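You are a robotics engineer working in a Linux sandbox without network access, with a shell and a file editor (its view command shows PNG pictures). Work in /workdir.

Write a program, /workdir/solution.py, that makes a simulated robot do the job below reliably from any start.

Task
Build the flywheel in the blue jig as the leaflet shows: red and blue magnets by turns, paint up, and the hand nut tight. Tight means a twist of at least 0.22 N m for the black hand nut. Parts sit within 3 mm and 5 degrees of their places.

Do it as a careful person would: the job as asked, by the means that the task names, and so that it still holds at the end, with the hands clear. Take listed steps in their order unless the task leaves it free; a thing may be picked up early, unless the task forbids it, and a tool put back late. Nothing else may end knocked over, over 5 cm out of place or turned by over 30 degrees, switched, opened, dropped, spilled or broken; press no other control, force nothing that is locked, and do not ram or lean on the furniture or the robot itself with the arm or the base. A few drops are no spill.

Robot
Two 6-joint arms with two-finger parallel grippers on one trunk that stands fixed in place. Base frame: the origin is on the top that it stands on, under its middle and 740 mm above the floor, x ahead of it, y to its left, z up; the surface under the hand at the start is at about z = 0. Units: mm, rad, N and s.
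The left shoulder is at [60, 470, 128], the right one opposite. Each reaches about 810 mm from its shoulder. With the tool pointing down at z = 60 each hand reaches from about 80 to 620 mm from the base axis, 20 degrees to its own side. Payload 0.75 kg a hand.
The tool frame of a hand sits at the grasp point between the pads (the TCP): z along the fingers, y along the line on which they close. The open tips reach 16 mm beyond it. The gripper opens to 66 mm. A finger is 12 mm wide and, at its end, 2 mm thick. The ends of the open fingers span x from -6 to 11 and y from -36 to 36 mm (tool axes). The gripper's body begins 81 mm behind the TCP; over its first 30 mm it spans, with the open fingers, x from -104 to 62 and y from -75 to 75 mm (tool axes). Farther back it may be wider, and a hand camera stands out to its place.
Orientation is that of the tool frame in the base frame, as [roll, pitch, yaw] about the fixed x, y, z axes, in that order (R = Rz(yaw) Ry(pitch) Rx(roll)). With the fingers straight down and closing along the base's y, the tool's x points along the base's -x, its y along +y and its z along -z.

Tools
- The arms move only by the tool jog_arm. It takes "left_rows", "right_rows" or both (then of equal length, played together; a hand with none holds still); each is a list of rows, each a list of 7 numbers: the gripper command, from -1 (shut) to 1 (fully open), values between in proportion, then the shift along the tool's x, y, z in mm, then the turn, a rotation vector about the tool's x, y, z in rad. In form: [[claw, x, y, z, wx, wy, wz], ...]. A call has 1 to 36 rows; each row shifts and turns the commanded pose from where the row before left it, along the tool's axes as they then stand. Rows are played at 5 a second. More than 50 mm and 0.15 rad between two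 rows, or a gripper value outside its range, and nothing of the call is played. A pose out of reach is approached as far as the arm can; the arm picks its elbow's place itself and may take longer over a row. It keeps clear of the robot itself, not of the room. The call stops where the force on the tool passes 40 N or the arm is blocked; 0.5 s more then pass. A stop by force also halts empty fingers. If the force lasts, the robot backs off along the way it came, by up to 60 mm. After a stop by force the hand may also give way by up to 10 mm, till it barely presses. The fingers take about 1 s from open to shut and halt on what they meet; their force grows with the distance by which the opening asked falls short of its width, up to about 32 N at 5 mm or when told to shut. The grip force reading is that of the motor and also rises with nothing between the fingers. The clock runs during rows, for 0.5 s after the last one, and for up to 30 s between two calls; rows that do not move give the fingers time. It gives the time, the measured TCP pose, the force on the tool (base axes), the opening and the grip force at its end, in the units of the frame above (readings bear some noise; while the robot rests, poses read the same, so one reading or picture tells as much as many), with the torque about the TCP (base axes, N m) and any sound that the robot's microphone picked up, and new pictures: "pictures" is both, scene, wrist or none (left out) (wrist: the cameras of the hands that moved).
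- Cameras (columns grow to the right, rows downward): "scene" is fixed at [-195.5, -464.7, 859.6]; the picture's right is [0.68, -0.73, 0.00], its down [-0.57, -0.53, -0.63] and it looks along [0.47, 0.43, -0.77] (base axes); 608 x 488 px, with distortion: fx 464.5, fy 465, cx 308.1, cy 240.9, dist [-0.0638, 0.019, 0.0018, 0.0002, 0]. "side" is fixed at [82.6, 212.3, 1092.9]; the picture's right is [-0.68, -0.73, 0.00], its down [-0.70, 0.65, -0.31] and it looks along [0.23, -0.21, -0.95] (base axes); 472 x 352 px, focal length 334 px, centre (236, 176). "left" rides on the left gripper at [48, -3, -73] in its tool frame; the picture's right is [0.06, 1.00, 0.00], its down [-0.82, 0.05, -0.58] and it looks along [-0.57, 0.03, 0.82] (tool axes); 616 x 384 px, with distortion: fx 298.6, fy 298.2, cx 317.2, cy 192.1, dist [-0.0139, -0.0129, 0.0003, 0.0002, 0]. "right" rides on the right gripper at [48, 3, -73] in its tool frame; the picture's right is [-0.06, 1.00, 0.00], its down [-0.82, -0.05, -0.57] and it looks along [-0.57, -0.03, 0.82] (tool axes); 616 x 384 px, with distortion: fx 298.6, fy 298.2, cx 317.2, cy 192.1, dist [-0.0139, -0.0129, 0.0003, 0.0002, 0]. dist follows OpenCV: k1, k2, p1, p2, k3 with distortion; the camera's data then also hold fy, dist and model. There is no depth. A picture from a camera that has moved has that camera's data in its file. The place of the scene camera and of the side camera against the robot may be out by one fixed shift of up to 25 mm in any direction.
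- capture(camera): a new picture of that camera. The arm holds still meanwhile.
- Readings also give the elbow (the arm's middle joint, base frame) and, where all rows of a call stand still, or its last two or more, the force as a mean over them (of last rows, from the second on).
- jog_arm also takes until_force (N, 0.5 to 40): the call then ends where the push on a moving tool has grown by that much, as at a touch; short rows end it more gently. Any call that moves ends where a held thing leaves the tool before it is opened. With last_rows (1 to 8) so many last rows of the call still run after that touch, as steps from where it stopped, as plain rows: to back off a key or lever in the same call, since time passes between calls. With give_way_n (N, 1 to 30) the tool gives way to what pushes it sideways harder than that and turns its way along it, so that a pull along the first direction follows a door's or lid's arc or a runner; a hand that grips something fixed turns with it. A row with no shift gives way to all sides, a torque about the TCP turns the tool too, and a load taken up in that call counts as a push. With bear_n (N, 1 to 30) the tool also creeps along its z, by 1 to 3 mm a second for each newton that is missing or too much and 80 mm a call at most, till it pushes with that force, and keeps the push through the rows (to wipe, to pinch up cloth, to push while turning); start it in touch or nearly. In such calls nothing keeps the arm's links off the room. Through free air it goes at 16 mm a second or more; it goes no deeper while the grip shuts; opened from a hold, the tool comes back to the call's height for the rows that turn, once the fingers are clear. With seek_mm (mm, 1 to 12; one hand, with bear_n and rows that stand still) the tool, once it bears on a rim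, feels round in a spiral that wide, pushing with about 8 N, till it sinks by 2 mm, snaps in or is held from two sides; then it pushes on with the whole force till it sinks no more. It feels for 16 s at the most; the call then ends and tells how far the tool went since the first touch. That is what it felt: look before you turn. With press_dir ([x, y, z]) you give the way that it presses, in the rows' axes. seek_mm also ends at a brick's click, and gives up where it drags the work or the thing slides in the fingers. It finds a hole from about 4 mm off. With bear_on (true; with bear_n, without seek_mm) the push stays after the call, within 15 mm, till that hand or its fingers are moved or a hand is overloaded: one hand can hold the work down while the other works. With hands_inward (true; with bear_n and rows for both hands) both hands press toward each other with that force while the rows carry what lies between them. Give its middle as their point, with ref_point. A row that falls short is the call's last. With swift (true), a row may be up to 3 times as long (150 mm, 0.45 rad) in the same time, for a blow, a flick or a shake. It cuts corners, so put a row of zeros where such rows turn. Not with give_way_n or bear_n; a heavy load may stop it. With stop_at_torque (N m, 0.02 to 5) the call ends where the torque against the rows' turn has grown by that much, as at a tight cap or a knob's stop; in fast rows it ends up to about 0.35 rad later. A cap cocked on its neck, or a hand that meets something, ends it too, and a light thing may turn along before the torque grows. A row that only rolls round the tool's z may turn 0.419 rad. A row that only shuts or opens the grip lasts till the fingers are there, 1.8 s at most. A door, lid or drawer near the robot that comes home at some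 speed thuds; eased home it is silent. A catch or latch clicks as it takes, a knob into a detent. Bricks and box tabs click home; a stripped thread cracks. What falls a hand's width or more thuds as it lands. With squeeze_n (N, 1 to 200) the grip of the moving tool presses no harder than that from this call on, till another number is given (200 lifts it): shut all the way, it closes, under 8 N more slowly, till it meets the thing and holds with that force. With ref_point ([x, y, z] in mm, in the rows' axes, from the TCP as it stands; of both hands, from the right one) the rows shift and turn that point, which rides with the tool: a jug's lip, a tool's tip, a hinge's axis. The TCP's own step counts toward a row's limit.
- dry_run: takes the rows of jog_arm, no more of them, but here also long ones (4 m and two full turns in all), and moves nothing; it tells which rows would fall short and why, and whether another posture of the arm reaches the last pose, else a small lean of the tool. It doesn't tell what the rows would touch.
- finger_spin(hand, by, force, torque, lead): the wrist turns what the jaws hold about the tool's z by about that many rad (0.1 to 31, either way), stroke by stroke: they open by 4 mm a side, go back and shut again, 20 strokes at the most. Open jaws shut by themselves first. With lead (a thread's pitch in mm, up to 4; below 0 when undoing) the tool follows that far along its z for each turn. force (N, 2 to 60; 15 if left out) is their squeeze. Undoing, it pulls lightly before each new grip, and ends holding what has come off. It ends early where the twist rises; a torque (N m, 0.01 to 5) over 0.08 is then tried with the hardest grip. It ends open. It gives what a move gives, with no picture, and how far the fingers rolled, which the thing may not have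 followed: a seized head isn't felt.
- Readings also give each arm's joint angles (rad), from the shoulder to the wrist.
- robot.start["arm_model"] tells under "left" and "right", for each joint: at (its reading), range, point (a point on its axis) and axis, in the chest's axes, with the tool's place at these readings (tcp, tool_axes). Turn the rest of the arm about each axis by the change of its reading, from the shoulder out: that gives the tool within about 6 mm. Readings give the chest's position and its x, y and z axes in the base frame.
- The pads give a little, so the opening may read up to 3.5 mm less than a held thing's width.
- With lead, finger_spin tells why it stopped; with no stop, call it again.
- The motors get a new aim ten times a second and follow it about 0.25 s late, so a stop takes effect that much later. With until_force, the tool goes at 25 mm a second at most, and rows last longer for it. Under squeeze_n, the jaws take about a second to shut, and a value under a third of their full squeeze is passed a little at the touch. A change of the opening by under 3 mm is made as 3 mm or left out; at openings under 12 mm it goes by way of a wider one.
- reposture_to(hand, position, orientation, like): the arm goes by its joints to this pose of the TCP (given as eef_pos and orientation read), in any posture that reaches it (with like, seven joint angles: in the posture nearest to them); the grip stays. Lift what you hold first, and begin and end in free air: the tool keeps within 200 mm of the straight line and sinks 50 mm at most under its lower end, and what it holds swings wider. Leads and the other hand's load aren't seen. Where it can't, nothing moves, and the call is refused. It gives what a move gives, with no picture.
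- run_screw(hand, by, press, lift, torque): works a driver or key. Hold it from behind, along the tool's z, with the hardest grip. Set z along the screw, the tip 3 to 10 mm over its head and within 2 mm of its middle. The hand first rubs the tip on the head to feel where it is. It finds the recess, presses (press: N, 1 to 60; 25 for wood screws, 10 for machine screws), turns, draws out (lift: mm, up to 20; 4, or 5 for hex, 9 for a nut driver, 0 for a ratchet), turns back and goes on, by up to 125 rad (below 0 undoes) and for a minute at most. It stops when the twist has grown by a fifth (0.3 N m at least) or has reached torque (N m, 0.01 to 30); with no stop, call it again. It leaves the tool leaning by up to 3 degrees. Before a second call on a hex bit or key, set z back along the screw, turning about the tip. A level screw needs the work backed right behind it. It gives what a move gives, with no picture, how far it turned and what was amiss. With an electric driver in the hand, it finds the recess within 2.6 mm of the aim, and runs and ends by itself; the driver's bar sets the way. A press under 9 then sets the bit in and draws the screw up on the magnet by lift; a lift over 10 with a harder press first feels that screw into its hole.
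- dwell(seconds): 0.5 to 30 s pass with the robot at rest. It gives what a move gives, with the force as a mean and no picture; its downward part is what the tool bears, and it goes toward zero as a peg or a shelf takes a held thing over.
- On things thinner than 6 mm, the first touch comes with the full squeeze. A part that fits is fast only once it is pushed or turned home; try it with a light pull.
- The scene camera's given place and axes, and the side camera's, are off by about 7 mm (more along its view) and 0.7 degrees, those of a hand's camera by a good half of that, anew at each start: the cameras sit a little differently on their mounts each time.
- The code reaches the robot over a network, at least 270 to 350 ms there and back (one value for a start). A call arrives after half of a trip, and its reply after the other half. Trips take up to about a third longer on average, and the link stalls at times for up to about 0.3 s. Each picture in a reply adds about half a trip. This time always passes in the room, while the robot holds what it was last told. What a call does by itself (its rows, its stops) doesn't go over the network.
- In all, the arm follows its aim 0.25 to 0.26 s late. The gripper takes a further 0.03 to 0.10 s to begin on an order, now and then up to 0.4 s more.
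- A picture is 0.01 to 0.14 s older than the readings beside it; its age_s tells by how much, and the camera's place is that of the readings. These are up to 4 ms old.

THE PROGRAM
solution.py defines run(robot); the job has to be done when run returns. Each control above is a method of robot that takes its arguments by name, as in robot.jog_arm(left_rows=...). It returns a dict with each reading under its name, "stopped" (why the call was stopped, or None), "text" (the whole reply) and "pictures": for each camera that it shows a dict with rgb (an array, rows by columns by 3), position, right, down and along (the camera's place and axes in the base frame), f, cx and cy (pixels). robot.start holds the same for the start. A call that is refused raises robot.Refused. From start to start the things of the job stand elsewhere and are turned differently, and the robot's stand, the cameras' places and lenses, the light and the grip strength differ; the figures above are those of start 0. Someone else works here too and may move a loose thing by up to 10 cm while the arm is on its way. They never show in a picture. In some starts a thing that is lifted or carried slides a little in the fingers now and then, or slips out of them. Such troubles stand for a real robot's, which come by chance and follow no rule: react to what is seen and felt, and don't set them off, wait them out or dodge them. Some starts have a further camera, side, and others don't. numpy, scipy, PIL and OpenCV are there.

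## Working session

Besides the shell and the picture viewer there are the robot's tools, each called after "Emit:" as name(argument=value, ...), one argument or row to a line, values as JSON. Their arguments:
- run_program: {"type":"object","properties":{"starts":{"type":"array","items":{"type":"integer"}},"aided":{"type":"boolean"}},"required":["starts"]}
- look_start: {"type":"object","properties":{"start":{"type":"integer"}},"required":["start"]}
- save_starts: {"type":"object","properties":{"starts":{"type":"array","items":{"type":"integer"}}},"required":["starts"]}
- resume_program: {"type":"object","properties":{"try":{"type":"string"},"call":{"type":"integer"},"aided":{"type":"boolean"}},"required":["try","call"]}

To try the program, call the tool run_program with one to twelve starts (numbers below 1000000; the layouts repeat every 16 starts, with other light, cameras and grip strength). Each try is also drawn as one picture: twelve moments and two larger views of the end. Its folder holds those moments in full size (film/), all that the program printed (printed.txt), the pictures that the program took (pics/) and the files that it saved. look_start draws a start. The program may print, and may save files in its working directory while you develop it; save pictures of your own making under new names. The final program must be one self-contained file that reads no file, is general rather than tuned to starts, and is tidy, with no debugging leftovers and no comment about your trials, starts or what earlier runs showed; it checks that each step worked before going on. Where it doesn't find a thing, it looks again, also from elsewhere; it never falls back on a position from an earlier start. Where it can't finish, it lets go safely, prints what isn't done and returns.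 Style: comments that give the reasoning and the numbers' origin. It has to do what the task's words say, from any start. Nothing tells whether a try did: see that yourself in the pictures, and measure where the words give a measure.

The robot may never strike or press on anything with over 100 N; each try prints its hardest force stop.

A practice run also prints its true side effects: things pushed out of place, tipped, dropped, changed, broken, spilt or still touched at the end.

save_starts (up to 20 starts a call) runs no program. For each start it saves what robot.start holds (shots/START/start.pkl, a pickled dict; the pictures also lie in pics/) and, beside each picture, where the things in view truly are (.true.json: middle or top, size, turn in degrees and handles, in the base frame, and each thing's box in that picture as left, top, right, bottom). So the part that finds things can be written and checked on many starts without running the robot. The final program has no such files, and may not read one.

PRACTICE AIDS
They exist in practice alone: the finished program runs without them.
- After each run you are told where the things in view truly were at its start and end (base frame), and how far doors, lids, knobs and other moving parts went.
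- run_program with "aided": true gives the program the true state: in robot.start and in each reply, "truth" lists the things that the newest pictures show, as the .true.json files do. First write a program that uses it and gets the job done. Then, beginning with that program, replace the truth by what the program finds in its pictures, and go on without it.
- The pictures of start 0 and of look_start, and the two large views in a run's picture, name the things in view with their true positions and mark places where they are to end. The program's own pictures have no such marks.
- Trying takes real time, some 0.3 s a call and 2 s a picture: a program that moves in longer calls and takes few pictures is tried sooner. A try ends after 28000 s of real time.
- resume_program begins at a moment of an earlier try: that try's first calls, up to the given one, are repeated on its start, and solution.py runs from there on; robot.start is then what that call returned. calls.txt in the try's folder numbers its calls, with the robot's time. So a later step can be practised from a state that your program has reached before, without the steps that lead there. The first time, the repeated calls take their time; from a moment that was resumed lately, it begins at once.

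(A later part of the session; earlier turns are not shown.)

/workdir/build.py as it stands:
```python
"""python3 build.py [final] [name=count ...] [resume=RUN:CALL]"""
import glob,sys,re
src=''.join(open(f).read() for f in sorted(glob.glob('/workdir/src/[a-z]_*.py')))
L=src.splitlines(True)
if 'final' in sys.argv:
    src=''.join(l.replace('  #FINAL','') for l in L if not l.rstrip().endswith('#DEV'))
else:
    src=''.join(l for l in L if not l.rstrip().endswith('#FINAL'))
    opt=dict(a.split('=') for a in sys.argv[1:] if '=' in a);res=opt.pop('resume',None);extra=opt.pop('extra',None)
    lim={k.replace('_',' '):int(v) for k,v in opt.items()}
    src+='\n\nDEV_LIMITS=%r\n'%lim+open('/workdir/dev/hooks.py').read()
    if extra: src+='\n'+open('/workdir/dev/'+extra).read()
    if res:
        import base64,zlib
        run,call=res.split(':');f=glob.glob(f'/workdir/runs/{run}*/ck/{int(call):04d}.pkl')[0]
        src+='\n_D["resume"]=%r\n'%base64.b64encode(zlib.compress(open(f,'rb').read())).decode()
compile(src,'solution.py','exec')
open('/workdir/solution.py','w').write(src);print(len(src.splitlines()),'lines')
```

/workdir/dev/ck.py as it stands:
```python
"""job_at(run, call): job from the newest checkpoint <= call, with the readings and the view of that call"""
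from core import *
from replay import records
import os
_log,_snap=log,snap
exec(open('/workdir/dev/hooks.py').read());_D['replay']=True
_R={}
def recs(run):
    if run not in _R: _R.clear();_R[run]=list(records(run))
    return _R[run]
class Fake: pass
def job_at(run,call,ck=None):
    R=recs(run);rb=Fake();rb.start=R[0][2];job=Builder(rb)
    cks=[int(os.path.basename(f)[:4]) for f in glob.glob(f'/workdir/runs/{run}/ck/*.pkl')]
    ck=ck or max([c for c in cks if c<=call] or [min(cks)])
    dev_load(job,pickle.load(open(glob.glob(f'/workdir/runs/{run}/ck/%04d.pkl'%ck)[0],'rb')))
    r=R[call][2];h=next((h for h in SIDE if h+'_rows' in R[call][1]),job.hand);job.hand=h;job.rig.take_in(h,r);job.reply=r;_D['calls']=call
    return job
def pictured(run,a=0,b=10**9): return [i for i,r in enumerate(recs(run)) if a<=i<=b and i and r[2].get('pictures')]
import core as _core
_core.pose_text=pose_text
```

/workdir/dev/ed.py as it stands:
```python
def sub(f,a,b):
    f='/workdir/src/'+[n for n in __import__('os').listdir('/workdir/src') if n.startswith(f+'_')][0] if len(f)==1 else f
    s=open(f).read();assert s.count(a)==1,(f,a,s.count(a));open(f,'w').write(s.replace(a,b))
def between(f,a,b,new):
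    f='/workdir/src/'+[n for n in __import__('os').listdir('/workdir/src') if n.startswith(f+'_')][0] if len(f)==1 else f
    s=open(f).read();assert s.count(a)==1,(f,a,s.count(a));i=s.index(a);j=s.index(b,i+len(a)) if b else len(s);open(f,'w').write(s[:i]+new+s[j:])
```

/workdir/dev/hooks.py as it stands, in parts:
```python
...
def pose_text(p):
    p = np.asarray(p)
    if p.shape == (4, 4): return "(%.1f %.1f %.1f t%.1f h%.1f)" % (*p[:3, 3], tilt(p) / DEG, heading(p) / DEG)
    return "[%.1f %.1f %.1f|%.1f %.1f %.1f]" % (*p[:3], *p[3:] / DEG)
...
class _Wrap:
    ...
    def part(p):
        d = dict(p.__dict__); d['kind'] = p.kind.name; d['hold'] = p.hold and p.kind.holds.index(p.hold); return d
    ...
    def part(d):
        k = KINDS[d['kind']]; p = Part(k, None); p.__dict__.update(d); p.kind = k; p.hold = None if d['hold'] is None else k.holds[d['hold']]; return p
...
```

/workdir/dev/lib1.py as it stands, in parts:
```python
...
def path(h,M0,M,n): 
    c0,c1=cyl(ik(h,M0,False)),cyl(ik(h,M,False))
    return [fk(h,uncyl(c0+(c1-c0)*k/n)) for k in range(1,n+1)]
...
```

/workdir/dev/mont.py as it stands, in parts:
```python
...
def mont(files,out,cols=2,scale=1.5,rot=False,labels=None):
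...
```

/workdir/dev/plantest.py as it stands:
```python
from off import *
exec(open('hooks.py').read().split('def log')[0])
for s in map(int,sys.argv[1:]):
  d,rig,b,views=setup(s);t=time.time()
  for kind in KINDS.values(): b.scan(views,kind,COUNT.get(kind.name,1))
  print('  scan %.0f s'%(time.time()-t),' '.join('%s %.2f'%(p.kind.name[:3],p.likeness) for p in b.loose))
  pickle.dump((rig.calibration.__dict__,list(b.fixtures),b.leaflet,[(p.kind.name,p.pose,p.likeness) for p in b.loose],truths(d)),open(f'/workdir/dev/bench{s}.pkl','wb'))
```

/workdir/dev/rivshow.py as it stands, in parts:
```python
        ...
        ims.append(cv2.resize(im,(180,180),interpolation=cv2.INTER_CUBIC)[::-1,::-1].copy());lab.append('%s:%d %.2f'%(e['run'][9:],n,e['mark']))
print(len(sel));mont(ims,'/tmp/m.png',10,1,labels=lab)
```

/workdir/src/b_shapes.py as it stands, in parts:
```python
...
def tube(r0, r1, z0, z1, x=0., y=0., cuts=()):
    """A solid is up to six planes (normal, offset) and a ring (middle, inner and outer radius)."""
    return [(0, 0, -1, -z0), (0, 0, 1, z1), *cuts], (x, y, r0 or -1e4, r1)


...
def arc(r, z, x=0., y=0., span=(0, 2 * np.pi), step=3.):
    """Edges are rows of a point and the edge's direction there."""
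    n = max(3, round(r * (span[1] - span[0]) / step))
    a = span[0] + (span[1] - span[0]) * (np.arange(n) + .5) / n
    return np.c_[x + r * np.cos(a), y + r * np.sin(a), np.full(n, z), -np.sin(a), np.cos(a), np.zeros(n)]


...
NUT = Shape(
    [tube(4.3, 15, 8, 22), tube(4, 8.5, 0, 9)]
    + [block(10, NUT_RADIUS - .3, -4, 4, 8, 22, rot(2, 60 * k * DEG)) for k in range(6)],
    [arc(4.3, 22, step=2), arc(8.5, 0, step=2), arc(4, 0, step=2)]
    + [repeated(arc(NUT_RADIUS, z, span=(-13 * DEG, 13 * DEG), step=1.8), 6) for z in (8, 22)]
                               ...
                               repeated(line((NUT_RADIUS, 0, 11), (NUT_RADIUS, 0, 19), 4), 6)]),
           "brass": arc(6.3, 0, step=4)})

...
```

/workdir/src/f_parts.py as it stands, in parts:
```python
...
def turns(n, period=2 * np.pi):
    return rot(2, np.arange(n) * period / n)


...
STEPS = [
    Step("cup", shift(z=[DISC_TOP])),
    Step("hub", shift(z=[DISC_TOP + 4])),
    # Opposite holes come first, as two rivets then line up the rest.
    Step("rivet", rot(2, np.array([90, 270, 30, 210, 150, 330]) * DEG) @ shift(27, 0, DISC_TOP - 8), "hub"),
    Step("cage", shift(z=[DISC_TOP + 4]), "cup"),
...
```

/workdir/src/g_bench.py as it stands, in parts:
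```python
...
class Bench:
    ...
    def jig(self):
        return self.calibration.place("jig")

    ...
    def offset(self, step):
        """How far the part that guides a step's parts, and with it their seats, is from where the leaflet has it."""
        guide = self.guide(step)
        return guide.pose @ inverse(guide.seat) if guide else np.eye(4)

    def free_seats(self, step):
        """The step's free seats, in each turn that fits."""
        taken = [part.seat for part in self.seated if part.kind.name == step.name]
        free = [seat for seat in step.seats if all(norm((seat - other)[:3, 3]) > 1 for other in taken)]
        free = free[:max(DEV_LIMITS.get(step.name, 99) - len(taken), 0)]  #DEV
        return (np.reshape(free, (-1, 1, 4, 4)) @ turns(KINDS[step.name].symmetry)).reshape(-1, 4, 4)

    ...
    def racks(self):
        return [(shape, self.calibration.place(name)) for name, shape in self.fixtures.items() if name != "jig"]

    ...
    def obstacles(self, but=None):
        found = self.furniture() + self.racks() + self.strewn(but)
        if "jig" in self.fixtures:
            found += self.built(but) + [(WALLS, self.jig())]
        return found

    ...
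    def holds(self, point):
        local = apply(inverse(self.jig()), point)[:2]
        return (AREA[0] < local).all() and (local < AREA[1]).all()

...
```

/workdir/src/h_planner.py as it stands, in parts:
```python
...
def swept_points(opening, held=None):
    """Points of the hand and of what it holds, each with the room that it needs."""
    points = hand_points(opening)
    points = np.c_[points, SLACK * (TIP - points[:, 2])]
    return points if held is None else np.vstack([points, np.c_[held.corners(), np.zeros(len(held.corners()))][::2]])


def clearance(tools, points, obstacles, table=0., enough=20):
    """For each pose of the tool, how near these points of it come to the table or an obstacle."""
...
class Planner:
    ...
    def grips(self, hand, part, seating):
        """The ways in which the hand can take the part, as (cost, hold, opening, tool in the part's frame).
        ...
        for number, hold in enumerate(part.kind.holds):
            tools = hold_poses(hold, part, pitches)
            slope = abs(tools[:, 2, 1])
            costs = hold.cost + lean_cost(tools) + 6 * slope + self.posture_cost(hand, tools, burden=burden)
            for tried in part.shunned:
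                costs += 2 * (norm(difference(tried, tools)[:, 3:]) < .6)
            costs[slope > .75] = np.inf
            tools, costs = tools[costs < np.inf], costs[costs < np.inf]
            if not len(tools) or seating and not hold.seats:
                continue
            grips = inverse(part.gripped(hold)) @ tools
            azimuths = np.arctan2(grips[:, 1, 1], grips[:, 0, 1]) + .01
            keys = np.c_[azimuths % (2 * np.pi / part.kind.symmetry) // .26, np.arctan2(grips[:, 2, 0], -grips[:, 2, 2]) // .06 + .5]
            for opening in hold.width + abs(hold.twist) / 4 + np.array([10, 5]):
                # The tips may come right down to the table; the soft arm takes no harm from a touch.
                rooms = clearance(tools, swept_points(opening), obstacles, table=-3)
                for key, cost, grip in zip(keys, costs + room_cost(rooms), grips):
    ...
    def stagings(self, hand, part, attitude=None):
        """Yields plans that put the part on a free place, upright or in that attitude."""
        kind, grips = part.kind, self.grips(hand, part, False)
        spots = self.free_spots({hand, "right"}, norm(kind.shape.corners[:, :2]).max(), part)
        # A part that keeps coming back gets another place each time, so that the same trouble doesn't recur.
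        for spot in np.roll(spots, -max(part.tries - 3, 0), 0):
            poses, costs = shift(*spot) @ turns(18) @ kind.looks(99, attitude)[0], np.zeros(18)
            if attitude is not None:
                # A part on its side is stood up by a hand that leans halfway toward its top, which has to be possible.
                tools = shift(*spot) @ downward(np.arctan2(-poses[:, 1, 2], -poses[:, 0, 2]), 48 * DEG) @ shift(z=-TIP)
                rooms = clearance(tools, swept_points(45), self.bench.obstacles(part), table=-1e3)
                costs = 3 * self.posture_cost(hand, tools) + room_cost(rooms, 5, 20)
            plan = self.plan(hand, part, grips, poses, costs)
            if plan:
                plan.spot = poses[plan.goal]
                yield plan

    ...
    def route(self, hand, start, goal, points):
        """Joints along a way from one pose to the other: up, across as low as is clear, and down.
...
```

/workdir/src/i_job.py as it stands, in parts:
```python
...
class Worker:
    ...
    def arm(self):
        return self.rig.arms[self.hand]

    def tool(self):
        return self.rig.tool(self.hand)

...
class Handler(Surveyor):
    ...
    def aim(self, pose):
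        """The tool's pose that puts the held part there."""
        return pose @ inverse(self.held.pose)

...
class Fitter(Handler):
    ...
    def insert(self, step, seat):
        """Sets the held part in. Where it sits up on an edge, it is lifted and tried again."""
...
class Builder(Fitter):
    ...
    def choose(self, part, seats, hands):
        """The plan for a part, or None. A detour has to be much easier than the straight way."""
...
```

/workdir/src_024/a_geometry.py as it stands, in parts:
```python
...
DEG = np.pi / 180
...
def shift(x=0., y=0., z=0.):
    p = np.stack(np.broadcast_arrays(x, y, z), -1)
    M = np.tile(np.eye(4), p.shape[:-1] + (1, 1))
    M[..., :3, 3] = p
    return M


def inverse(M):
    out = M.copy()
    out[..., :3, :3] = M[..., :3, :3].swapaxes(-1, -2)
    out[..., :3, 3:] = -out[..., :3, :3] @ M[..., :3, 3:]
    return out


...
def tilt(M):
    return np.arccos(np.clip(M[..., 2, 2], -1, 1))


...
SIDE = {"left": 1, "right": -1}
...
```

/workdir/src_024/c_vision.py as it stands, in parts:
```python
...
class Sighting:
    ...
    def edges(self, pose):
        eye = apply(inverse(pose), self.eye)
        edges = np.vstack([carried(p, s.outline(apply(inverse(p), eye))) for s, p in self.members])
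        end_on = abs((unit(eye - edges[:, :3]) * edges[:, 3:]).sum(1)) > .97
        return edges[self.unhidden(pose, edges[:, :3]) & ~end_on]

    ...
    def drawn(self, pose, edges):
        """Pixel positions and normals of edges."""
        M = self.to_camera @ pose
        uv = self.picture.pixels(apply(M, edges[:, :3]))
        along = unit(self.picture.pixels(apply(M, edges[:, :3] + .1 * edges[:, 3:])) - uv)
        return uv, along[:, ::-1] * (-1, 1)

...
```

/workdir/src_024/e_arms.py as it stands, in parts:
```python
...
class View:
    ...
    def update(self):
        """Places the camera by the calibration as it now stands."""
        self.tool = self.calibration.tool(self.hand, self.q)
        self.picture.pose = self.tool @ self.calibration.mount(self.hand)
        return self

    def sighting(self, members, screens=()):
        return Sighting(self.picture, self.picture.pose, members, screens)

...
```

```bash
cd /workdir/dev; export OMP_NUM_THREADS=1; python3 - <<'E'
from ed import *
sub('b','tube(4, 8.5, 0, 9)]','tube(4.3, 9.4, 0, 9)]')
sub('b','arc(8.5, 0, step=2), arc(4, 0, step=2)]','arc(9.4, .5, step=2), arc(4.3, .5, step=2)]')
sub('b','"brass": arc(6.3, 0, step=4)','"brass": arc(6.8, 0, step=4)')
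E
cat hops.py; python3 hops.py nut 14 1
```

```text
"""hops.py KIND N SEED: plans for tumbled parts at random places, with ideal execution"""
from plan2 import *
import random
name,N=sys.argv[1],int(sys.argv[2]);rnd=random.Random(int(sys.argv[3]));kind=KINDS[name];k=[s.name for s in STEPS].index(name);step=STEPS[k]
def trial(job,part,last):
    b=job.bench;trace=[];b.loose.append(part);seats=b.free_seats(step)
    if last: seats=seats[-kind.symmetry:]
    for hop in range(5):
        plan=job.choose(part,seats,nearer_hands(part.middle()))
        if not plan: return trace+['NONE']
        b.loose.remove(part);held=Part(kind,inverse(plan.grip),hold=plan.hold,tries=part.tries+1);job.hand=plan.hand;job.held=held
        p2=job.choose(held,seats,[plan.hand])
        if p2 and p2.spot is None: return trace+['%s seat %.1f lean %.0f'%(plan.hand[0],plan.cost,180-tilt(job.aim(b.jig()@seats[p2.goal%len(seats)]))/DEG)]
        if p2: spot=p2.spot
        else:
            job.put_down=lambda pose:pose
            spot=job.lay_down()
        trace.append('%s %.1f t%.0f'%(plan.hand[0],plan.cost,tilt(spot)/DEG));spot=spot if tilt(spot)<100*DEG else shift(*spot[:2,3])@rot(2,np.arctan2(spot[1,2],spot[0,2])+np.pi*(spot[2,0]>0))@kind.looks(99,kind.tumbled[int(spot[2,0]>0)])[0];part=Part(kind,spot,tries=held.tries);b.loose.append(part)
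    return trace+['LOOP']
for n in range(N):
    s=rnd.randrange(16);job,_=bench_job(s);b=job.bench
    for st in STEPS[:k]: b.loose=[p for p in b.loose if p.kind.name!=st.name];b.seated+=[Part(KINDS[st.name],x,seat=x) for x in st.seats]
    while True:
        at=apply(b.jig(),(rnd.uniform(-250,250),rnd.uniform(-420,100),0));att=rnd.choice(kind.tumbled[:-1]*3+kind.tumbled[-1:])
        pose=shift(*at)@rot(2,rnd.uniform(0,6.3))@kind.looks(99,att)[0]
        if clearance(shift(*at)[None],np.zeros((1,4)),b.obstacles(),-99)[0]>kind.shape.radius-3 and 140<norm((at-SHOULDER['right'])[:2])<600: break
    t=time.time();r=trial(job,Part(kind,pose),n%2)
    print(s,pose_text(pose),'d%.0f room %.0f'%(norm((at-SHOULDER['right'])[:2]),clearance(shift(*at)[None],np.zeros((1,4)),[o for o in b.obstacles() if o[1] is not pose],-99,99)[0]),'|'.join(r),'%.0fs'%(time.time()-t),flush=True)
4 (187.3 -162.7 17.2 t90.0 h170.7) d336 room 62 r 5.3 t90|r 8.7 t0|r seat 0.1 lean 0 1s
0 (418.4 -286.8 17.2 t90.0 h112.6) d409 room 23 r 11.2 t0|r seat 0.1 lean 0 0s
3 (414.2 -394.4 22.0 t180.0 h0.0) d362 room 99 NONE 0s
0 (210.8 98.3 5.5 t39.0 h-54.6) d583 room 28 r seat 3.4 lean 39 0s
12 (367.5 -487.8 5.5 t39.0 h-91.5) d308 room 38 r seat 3.0 lean 39 0s
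12 (463.6 -129.7 22.0 t180.0 h0.0) d528 room 57 NONE 1s
3 (357.5 -144.5 5.5 t39.0 h133.7) d441 room 36 r seat 3.0 lean 39 0s
0 (495.8 -230.6 22.0 t180.0 h0.0) d497 room 39 r 11.4 t90|r 8.4 t0|r seat 0.1 lean 0 1s
0 (143.5 -12.3 5.5 t39.0 h153.8) d467 room 85 r seat 3.1 lean 39 0s
1 (32.8 -273.8 17.2 t90.0 h-108.9) d192 room 84 r 3.2 t90|r 8.3 t0|r seat 0.1 lean 0 1s
14 (448.5 -318.4 22.0 t180.0 h0.0) d417 room 32 NONE 0s
5 (195.8 -380.9 5.5 t39.0 h92.1) d166 room 34 r 2.5 t0|r seat 0.2 lean 0 0s
5 (106.6 -37.6 5.5 t39.0 h160.9) d437 room 54 r 9.9 t90|r 9.1 t0|r seat 0.1 lean 0 1s
13 (94.8 -300.8 5.5 t39.0 h-44.0) d169 room 61 r 5.1 t0|r seat 0.1 lean 0 0s
```

```bash
cd /workdir/dev; export OMP_NUM_THREADS=1; python3 - <<'E'
from ed import *
sub('h','''            if not len(tools) or seating and not hold.seats:''','''            if not len(tools) or seating and not hold.seats or hold.spins and tilt(part.pose) > 8 * DEG:''')
sub('h','''            plan = self.plan(hand, part, grips, poses, costs)
''','''                poses, costs = (poses[:, None] @ turns(kind.symmetry)).reshape(-1, 4, 4), costs.repeat(kind.symmetry)
            plan = self.plan(hand, part, grips, poses, costs)
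''')
E
python3 hops.py nut 16 1; sed -i 's/kind.tumbled\[:-1\]\*3+kind.tumbled\[-1:\]/kind.tumbled/' hops.py; python3 hops.py rivet 12 2
```

```text
4 (187.3 -162.7 17.2 t90.0 h170.7) d336 room 62 r 5.3 t90|r 8.7 t0|r seat 0.1 lean 0 1s
0 (418.4 -286.8 17.2 t90.0 h112.6) d409 room 23 r 11.2 t0|r seat 0.1 lean 0 0s
3 (414.2 -394.4 22.0 t180.0 h0.0) d362 room 99 r 10.7 t90|r 8.2 t0|r seat 0.1 lean 0 1s
0 (210.8 98.3 5.5 t39.0 h-54.6) d583 room 28 r 1.7 t0|r seat 0.1 lean 0 1s
12 (367.5 -487.8 5.5 t39.0 h-91.5) d308 room 38 r 1.6 t0|r seat 0.1 lean 0 0s
12 (463.6 -129.7 22.0 t180.0 h0.0) d528 room 57 r 15.4 t90|r 8.7 t0|r seat 0.1 lean 0 1s
3 (357.5 -144.5 5.5 t39.0 h133.7) d441 room 36 r 1.7 t0|r seat 0.1 lean 0 1s
0 (495.8 -230.6 22.0 t180.0 h0.0) d497 room 39 r 11.4 t90|r 8.4 t0|r seat 0.1 lean 0 1s
0 (143.5 -12.3 5.5 t39.0 h153.8) d467 room 85 l 2.2 t0|r seat 0.1 lean 0 1s
1 (32.8 -273.8 17.2 t90.0 h-108.9) d192 room 84 r 3.2 t90|r 8.3 t0|r seat 0.1 lean 0 1s
14 (448.5 -318.4 22.0 t180.0 h0.0) d417 room 32 r 15.3 t90|r 8.9 t0|r seat 0.1 lean 0 1s
5 (195.8 -380.9 5.5 t39.0 h92.1) d166 room 34 r 2.5 t0|r seat 0.2 lean 0 0s
5 (106.6 -37.6 5.5 t39.0 h160.9) d437 room 54 r 8.5 t90|r 9.8 t0|r seat 0.6 lean 0 1s
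13 (94.8 -300.8 5.5 t39.0 h-44.0) d169 room 61 r 5.1 t0|r seat 0.1 lean 0 0s
9 (281.9 -390.6 22.0 t180.0 h0.0) d236 room 47 r 13.7 t90|r 8.5 t0|r seat 0.1 lean 0 1s
1 (442.5 -103.8 17.2 t90.0 h-75.9) d520 room 51 r 8.6 t0|r seat 0.1 lean 0 0s
1 (356.9 -405.8 22.0 t180.0 h0.0) d304 room 18 r 12.5 t115|r 6.9 t80|l 5.7 t0|r seat 0.0 lean 0 5s
1 (427.2 -119.4 22.0 t180.0 h0.0) d508 room 35 r 12.6 t115|l 5.8 t0|r seat 0.1 lean 0 3s
14 (333.8 -183.3 2.3 t80.0 h83.2) d405 room 9 r 4.6 t80|r 6.0 t0|r seat 0.0 lean 0 3s
5 (186.2 -338.9 22.0 t180.0 h0.0) d182 room 22 r 8.9 t115|r 6.3 t0|r seat 0.2 lean 0 2s
5 (416.5 -62.6 1.2 t62.0 h-35.2) d542 room 20 r 6.6 t0|r seat 0.0 lean 0 1s
14 (527.2 -304.0 22.0 t180.0 h0.0) d496 room 21 r 8.4 t115|r 6.1 t0|r seat 0.1 lean 0 3s
13 (226.5 -352.7 22.0 t180.0 h0.0) d204 room 44 r 10.0 t115|r 5.8 t0|r seat 0.0 lean 0 4s
2 (444.4 -428.5 2.3 t80.0 h-32.4) d395 room 24 r 2.2 t80|r 5.7 t0|r seat 0.1 lean 0 1s
6 (574.2 -563.4 22.0 t180.0 h0.0) d523 room 36 r 7.4 t115|r 5.7 t0|r seat 0.0 lean 0 3s
8 (127.7 -267.0 2.3 t80.0 h-19.4) d214 room 12 NONE 1s
1 (192.5 -439.8 2.3 t80.0 h29.9) d146 room 25 r 8.1 t0|r seat 0.0 lean 0 1s
2 (82.4 -239.0 2.3 t80.0 h134.7) d239 room 62 r 5.6 t0|r seat 0.1 lean 0 1s
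```

```bash
cd /workdir/dev; export OMP_NUM_THREADS=1; for s in 144 145 149 152 153 157; do echo == $s; grep -v " ~ " ../runs/024_start$s/out.txt | grep -B14 "TROUBLE the .* can't be reached" | grep -E "PART|TROUBLE" | cut -c1-120 | head -6; done; cat plan2.py | head -30
```

```text
== 144
107 411 TROUBLE the rivet can't be reached
== 145
406 1420 TROUBLE dev: dropped
419 1460 PART bar 1.78 (165.8 -364.3 8.1 t0.4 h121.2) None
420 1462 TROUBLE the bar can't be reached
421 1464 PART bar 0.20 (166.1 -364.3 8.1 t1.0 h121.2) None
422 1466 TROUBLE the bar can't be reached
423 1467 PART bar 0.20 (166.1 -364.4 8.2 t0.9 h121.3) None
== 149
133 496 PART rivet 1.50 (353.0 3.7 14.8 t79.8 h-162.1) None
136 517 TROUBLE the rivet can't be reached
== 152
212 765 PART red magnet 1.31 (278.1 -186.7 17.1 t87.6 h165.4) None
214 773 TROUBLE the red magnet can't be reached
289 1050 TROUBLE the blue magnet can't be reached
322 1158 TROUBLE the liner can't be reached
== 153
== 157
119 502 PART rivet 1.39 (192.0 -376.1 0.5 t79.4 h126.1) None
122 517 TROUBLE the rivet can't be reached
"""plans on the benches stored by plantest.py"""
from off import *
exec(open('hooks.py').read().split('def log')[0])
def bench_job(s):
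  rb=Fake();rb.start=load(s)['start'];job=Builder(rb);b=job.bench
  cal,fx,b.leaflet,loose,T=pickle.load(open(f'/workdir/dev/bench{s}.pkl','rb'));job.rig.calibration.__dict__.update(cal)
  b.fixtures={n:{'jig':JIG,'magnet rack':MAGNET_RACK,'rivet rack':RIVET_RACK}[n] for n in fx};b.loose=[Part(KINDS[k],p,l) for k,p,l in loose]
  return job,T
if __name__=='__main__':
 for s in map(int,sys.argv[1:]):
  job,T=bench_job(s);b=job.bench;rig=job.rig;print(s,pose_text(b.jig()))
  for step in STEPS:
    kind=KINDS[step.name]
    for part in [p for p in b.loose if p.kind is kind]:
        t=time.time();seats=b.free_seats(step)
        plan=job.choose(part,seats,sorted(SIDE,key=lambda hand:norm(SHOULDER[hand]-part.middle())));k=0
        if not plan: print('  NO PLAN',kind.name,'%.2f'%part.likeness,pose_text(part.pose));b.loose.remove(part)
        else:
          t1=time.time();spot=plan.spot;msg=''
          job.hand=plan.hand;park=shift(*SHOULDER[job.hand][:2])@shift(240,0,200)@downward(0,0)
          v=job.planner.view_pose(plan.hand,part.middle()[None],125+kind.shape.radius,part.pose@plan.grip,part)
          try: job.planner.route(plan.hand,park,v,swept_points(66));job.planner.route(plan.hand,v,shift(z=30)@part.pose@plan.grip,swept_points(66))
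          except Exception as e: msg='VIEW '+str(e)
          b.loose.remove(part);goal=(b.jig()@shift(z=kind.hover)@seats[plan.goal%len(seats)] if spot is None else spot)@plan.grip
          try: path=job.planner.route(plan.hand,shift(z=28)@part.pose@plan.grip,goal,swept_points(plan.hold.width,Part(kind,inverse(plan.grip))));top=apply(rig.calibration.tool(plan.hand,path[5:-5])@inverse(plan.grip),(0,0,0))[:,2].min()
          except Trouble: top=-1
          if plan.cost>4.5 or spot is not None or top<0 or top>110 or msg: print(' ',kind.name,'%.2f'%part.likeness,pose_text(part.pose),plan.hand,'cost %.1f lean %.0f'%(plan.cost,180-tilt(part.pose@plan.grip)/DEG),plan.opening,'' if spot is None else 'STAGE','level %.0f'%top,msg)
          k=plan.goal%len(seats) if spot is None else 0
        p=Part(kind,seats[k],seat=seats[k]);b.seated.append(p)
```

```bash
cd /workdir/dev; export OMP_NUM_THREADS=1; cat > stuck.py <<'E'
"""stuck.py: the parts that couldn't be reached in the drop runs"""
from ck import *
CASES=[('024_start144',107,'rivet'),('024_start145',420,'bar'),('024_start149',136,'rivet'),('024_start152',214,'red magnet'),('024_start152',289,'blue magnet'),('024_start152',322,'liner'),('024_start157',122,'rivet')]
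def case(run,n,name):
    cks=sorted(int(os.path.basename(f)[:4]) for f in glob.glob(f'/workdir/runs/{run}/ck/*.pkl'))
    job=job_at(run,n,ck=min(c for c in cks if c>=n))
    part=[p for p in job.bench.loose if p.kind.name==name and abs(p.likeness-.2)<1e-6][0]
    return job,part
if __name__=='__main__':
  ims=[]
  for run,n,name in CASES:
    job,part=case(run,n,name);b=job.bench;step=[s for s in STEPS if s.name==name][0]
    rel=[pose_text(inverse(p)@part.pose) for p in [b.jig()]+[p for _,p in b.racks()]]
    print(run,name,rel,[len(job.planner.grips(h,part,False)) for h in SIDE])
    p=job.choose(part,b.free_seats(step),list(SIDE));print('   ',p and (p.hand,round(p.cost,1),part.kind.holds.index(p.hold),p.opening))
    m=max(pictured(run,0,n));v=job_at(run,m).rig.view.update();s=v.sighting(part.kind.shape);uv=s.drawn(part.pose,s.edges(part.pose))[0];k=3 if not part.kind.large else 1.5
    im=cv2.resize(v.picture.rgb[...,::-1],None,fx=k,fy=k,interpolation=cv2.INTER_CUBIC)
    for u in (uv+.5)*k: cv2.circle(im,tuple(int(x) for x in u),1,(255,0,255),-1)
    ims.append(cv2.getRectSubPix(im,(440,440),tuple(map(float,uv.mean(0)*k)))[::-1,::-1].copy())
  mont(ims,'/tmp/m.png',4,1)
E
python3 stuck.py
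```

```text
024_start144 rivet ['(31.1 -28.9 35.8 t79.8 h54.4)', '(21.2 161.4 35.8 t79.8 h54.3)', '(6.2 306.8 35.8 t79.8 h54.3)'] [0, 0]
    None
024_start145 bar ['(-105.0 -222.5 8.1 t1.0 h121.3)', '(-114.7 -32.5 8.1 t1.0 h121.2)', '(-129.1 112.4 8.1 t1.0 h121.2)'] [0, 0]
    None
024_start149 rivet ['(78.6 -7.9 15.1 t79.2 h-162.3)', '(68.4 182.3 15.1 t79.2 h-162.3)', '(52.6 327.7 15.1 t79.2 h-162.3)'] [0, 0]
    None
024_start152 red magnet ['(-39.7 -198.9 16.4 t88.2 h163.9)', '(-50.0 -8.9 16.4 t88.2 h163.8)', '(-64.8 136.1 16.4 t88.2 h163.9)'] [0, 0]
    None
024_start152 blue magnet ['(18.5 29.7 40.2 t0.3 h39.3)', '(8.5 219.6 40.2 t0.3 h39.2)', '(-6.6 364.6 40.2 t0.3 h39.3)'] [0, 3]
    ('right', np.float64(3.7), 0, np.float64(11.2))
024_start152 liner ['(-2.7 -11.9 29.6 t0.5 h0.2)', '(-12.8 178.0 29.6 t0.5 h0.1)', '(-27.8 323.1 29.6 t0.5 h0.2)'] [0, 0]
    None
024_start157 rivet ['(-129.4 -333.1 1.2 t79.7 h128.6)', '(-139.0 -143.2 1.2 t79.7 h128.6)', '(-154.0 2.4 1.2 t79.7 h128.6)'] [0, 0]
    None
```

View /tmp/m.png

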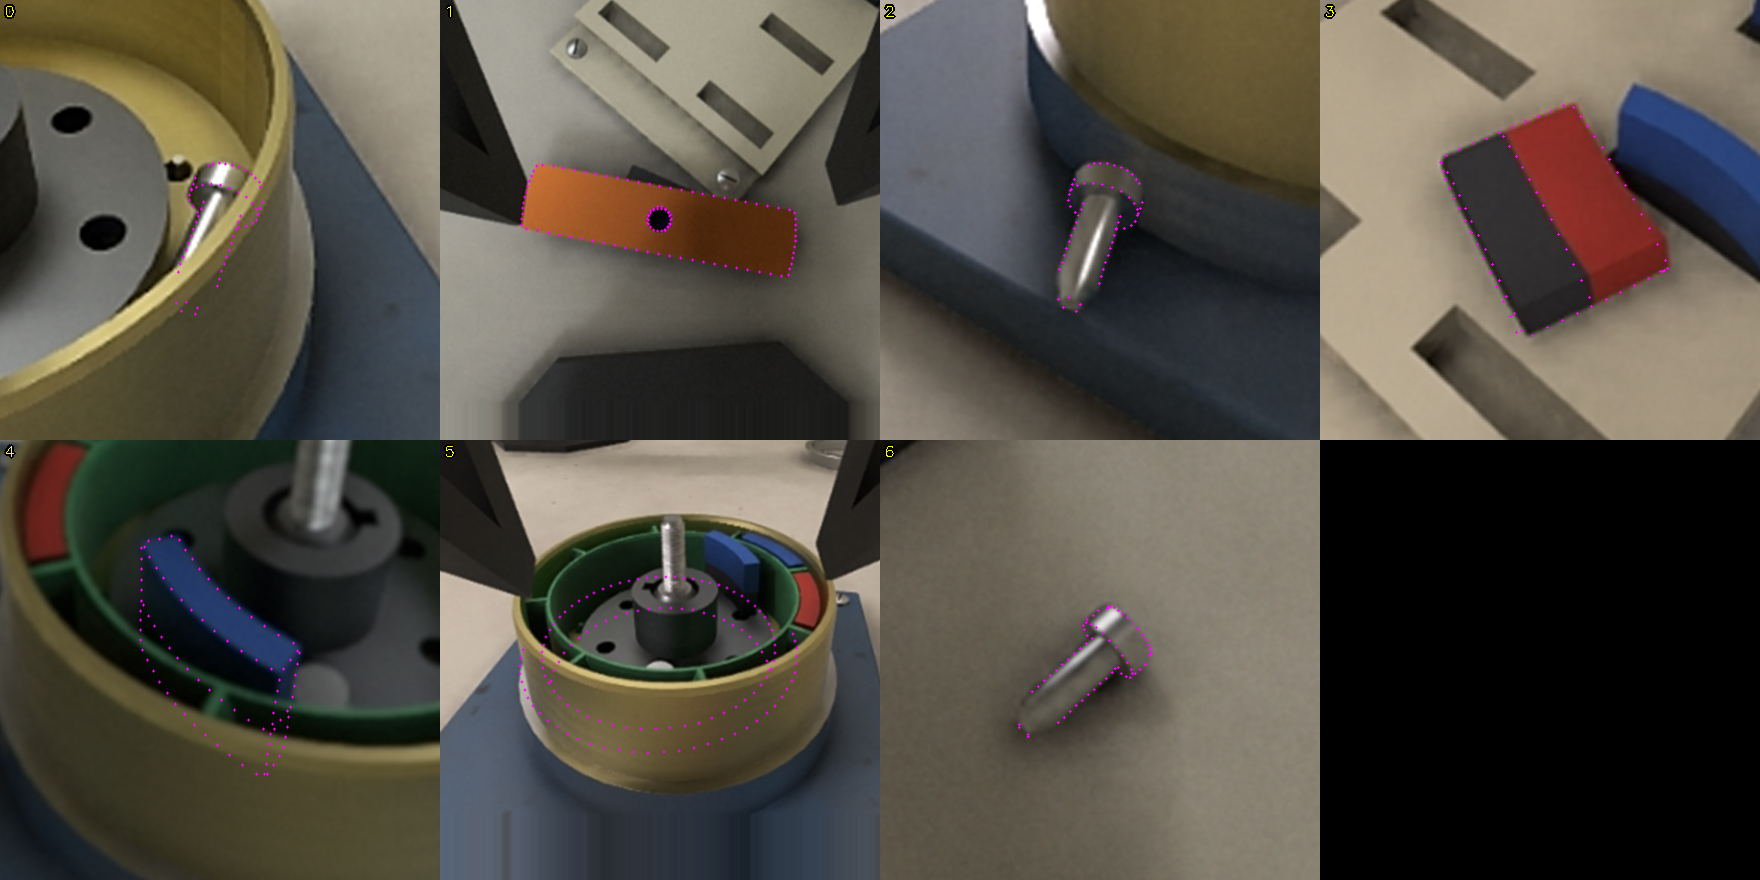

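```bash
cd /workdir/dev; export OMP_NUM_THREADS=1; cat > /tmp/t.py <<'E'
import sys; sys.path.insert(0,'/workdir/dev')
from ck import *
job=job_at('024_start158',347)
h=job.hand; held=job.held
plan=job.choose(held, job.bench.offset(STEPS[4])@job.bench.free_seats(STEPS[4]),[h])
goal=job.aim(shift(z=15)@plan.spot)
t=time.time();path=job.planner.route(h,job.tool(),goal,swept_points(job.arm.opening,held));print(len(path),time.time()-t)
T=job.rig.calibration.tool(h,path);print(T[::8,:3,3].round())
job=job_at('024_start162',114,ck=max(c for c in [int(os.path.basename(f)[:4]) for f in glob.glob('/workdir/runs/024_start162/ck/*.pkl')] if c<=114))
pts=np.vstack([swept_points(w) for w in job.arm.opening+np.linspace(0,-66,88//12)])
print(pose_text(job.tool()),clearance(job.tool()[None],pts,job.bench.obstacles()))
E
python3 /tmp/t.py; (timeout 300 python3 fuzz.py 11 150 2>&1 | tail -5) & (timeout 300 python3 fuzz.py 12 150 2>&1 | tail -5); wait
```

```text
117 0.19215869903564453
[[ 169.  -41.   44.]
 [ 196.  -47.  120.]
 [ 262.  -73.  119.]
 [ 318. -106.  119.]
 [ 349. -133.  118.]
 [ 352. -137.  116.]
 [ 352. -141.  115.]
 [ 350. -145.  113.]
 [ 347. -147.  112.]
 [ 342. -148.  111.]
 [ 336. -149.  111.]
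 [ 322. -142.  112.]
 [ 275. -113.  113.]
 [ 220.  -87.  115.]
 [ 168.  -70.  118.]]
(313.2 -172.1 94.7 t159.9 h-14.5) [-2.8]
built 13 8 0 49
built 14 7 0.1 60
Counter({'the arm stopped: force': 23, 'the nut has gone': 13, "the fingers didn't close on the nut": 5, 'the hub has gone': 4, "the bar can't be reached": 3, 'the rivet has gone': 3, "the nut can't be reached": 2, 'the bar has gone': 2, "the fingers didn't close on the bar": 1, "the red magnet won't go in": 1, "the cup won't go in": 1, "the blue magnet won't go in": 1, "the fingers didn't close on the red magnet": 1, 'the red magnet has gone': 1, "the fingers didn't close on the cup": 1, 'the cup has gone': 1, 'the blue magnet has gone': 1})
built 14 7 0 63
built 7 8 0.1 43
built 8 8 0 32
defeat 6 8 0.6 the nut couldn't be set in 1 x nut
Counter({'the arm stopped: force': 33, 'the nut has gone': 18, 'the bar has gone': 13, 'the red magnet has gone': 6, "the fingers didn't close on the nut": 4, "the bar can't be reached": 4, 'the cage has gone': 4, "the nut won't go in": 2, "the red magnet won't go in": 2, "the red magnet can't be reached": 1, 'the hub has gone': 1, "the fingers didn't close on the bar": 1, "the fingers didn't close on the cage": 1, 'the rivet has gone': 1})
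```

```bash
cd /workdir; python3 build.py time=2400 troubles=30; rm -rf src_025; cp -r src src_025; df -h /workdir | tail -1; du -sh runs
```

```text
2882 lines
/dev/vda        252G   20G   63G  24% /
17G	runs
```

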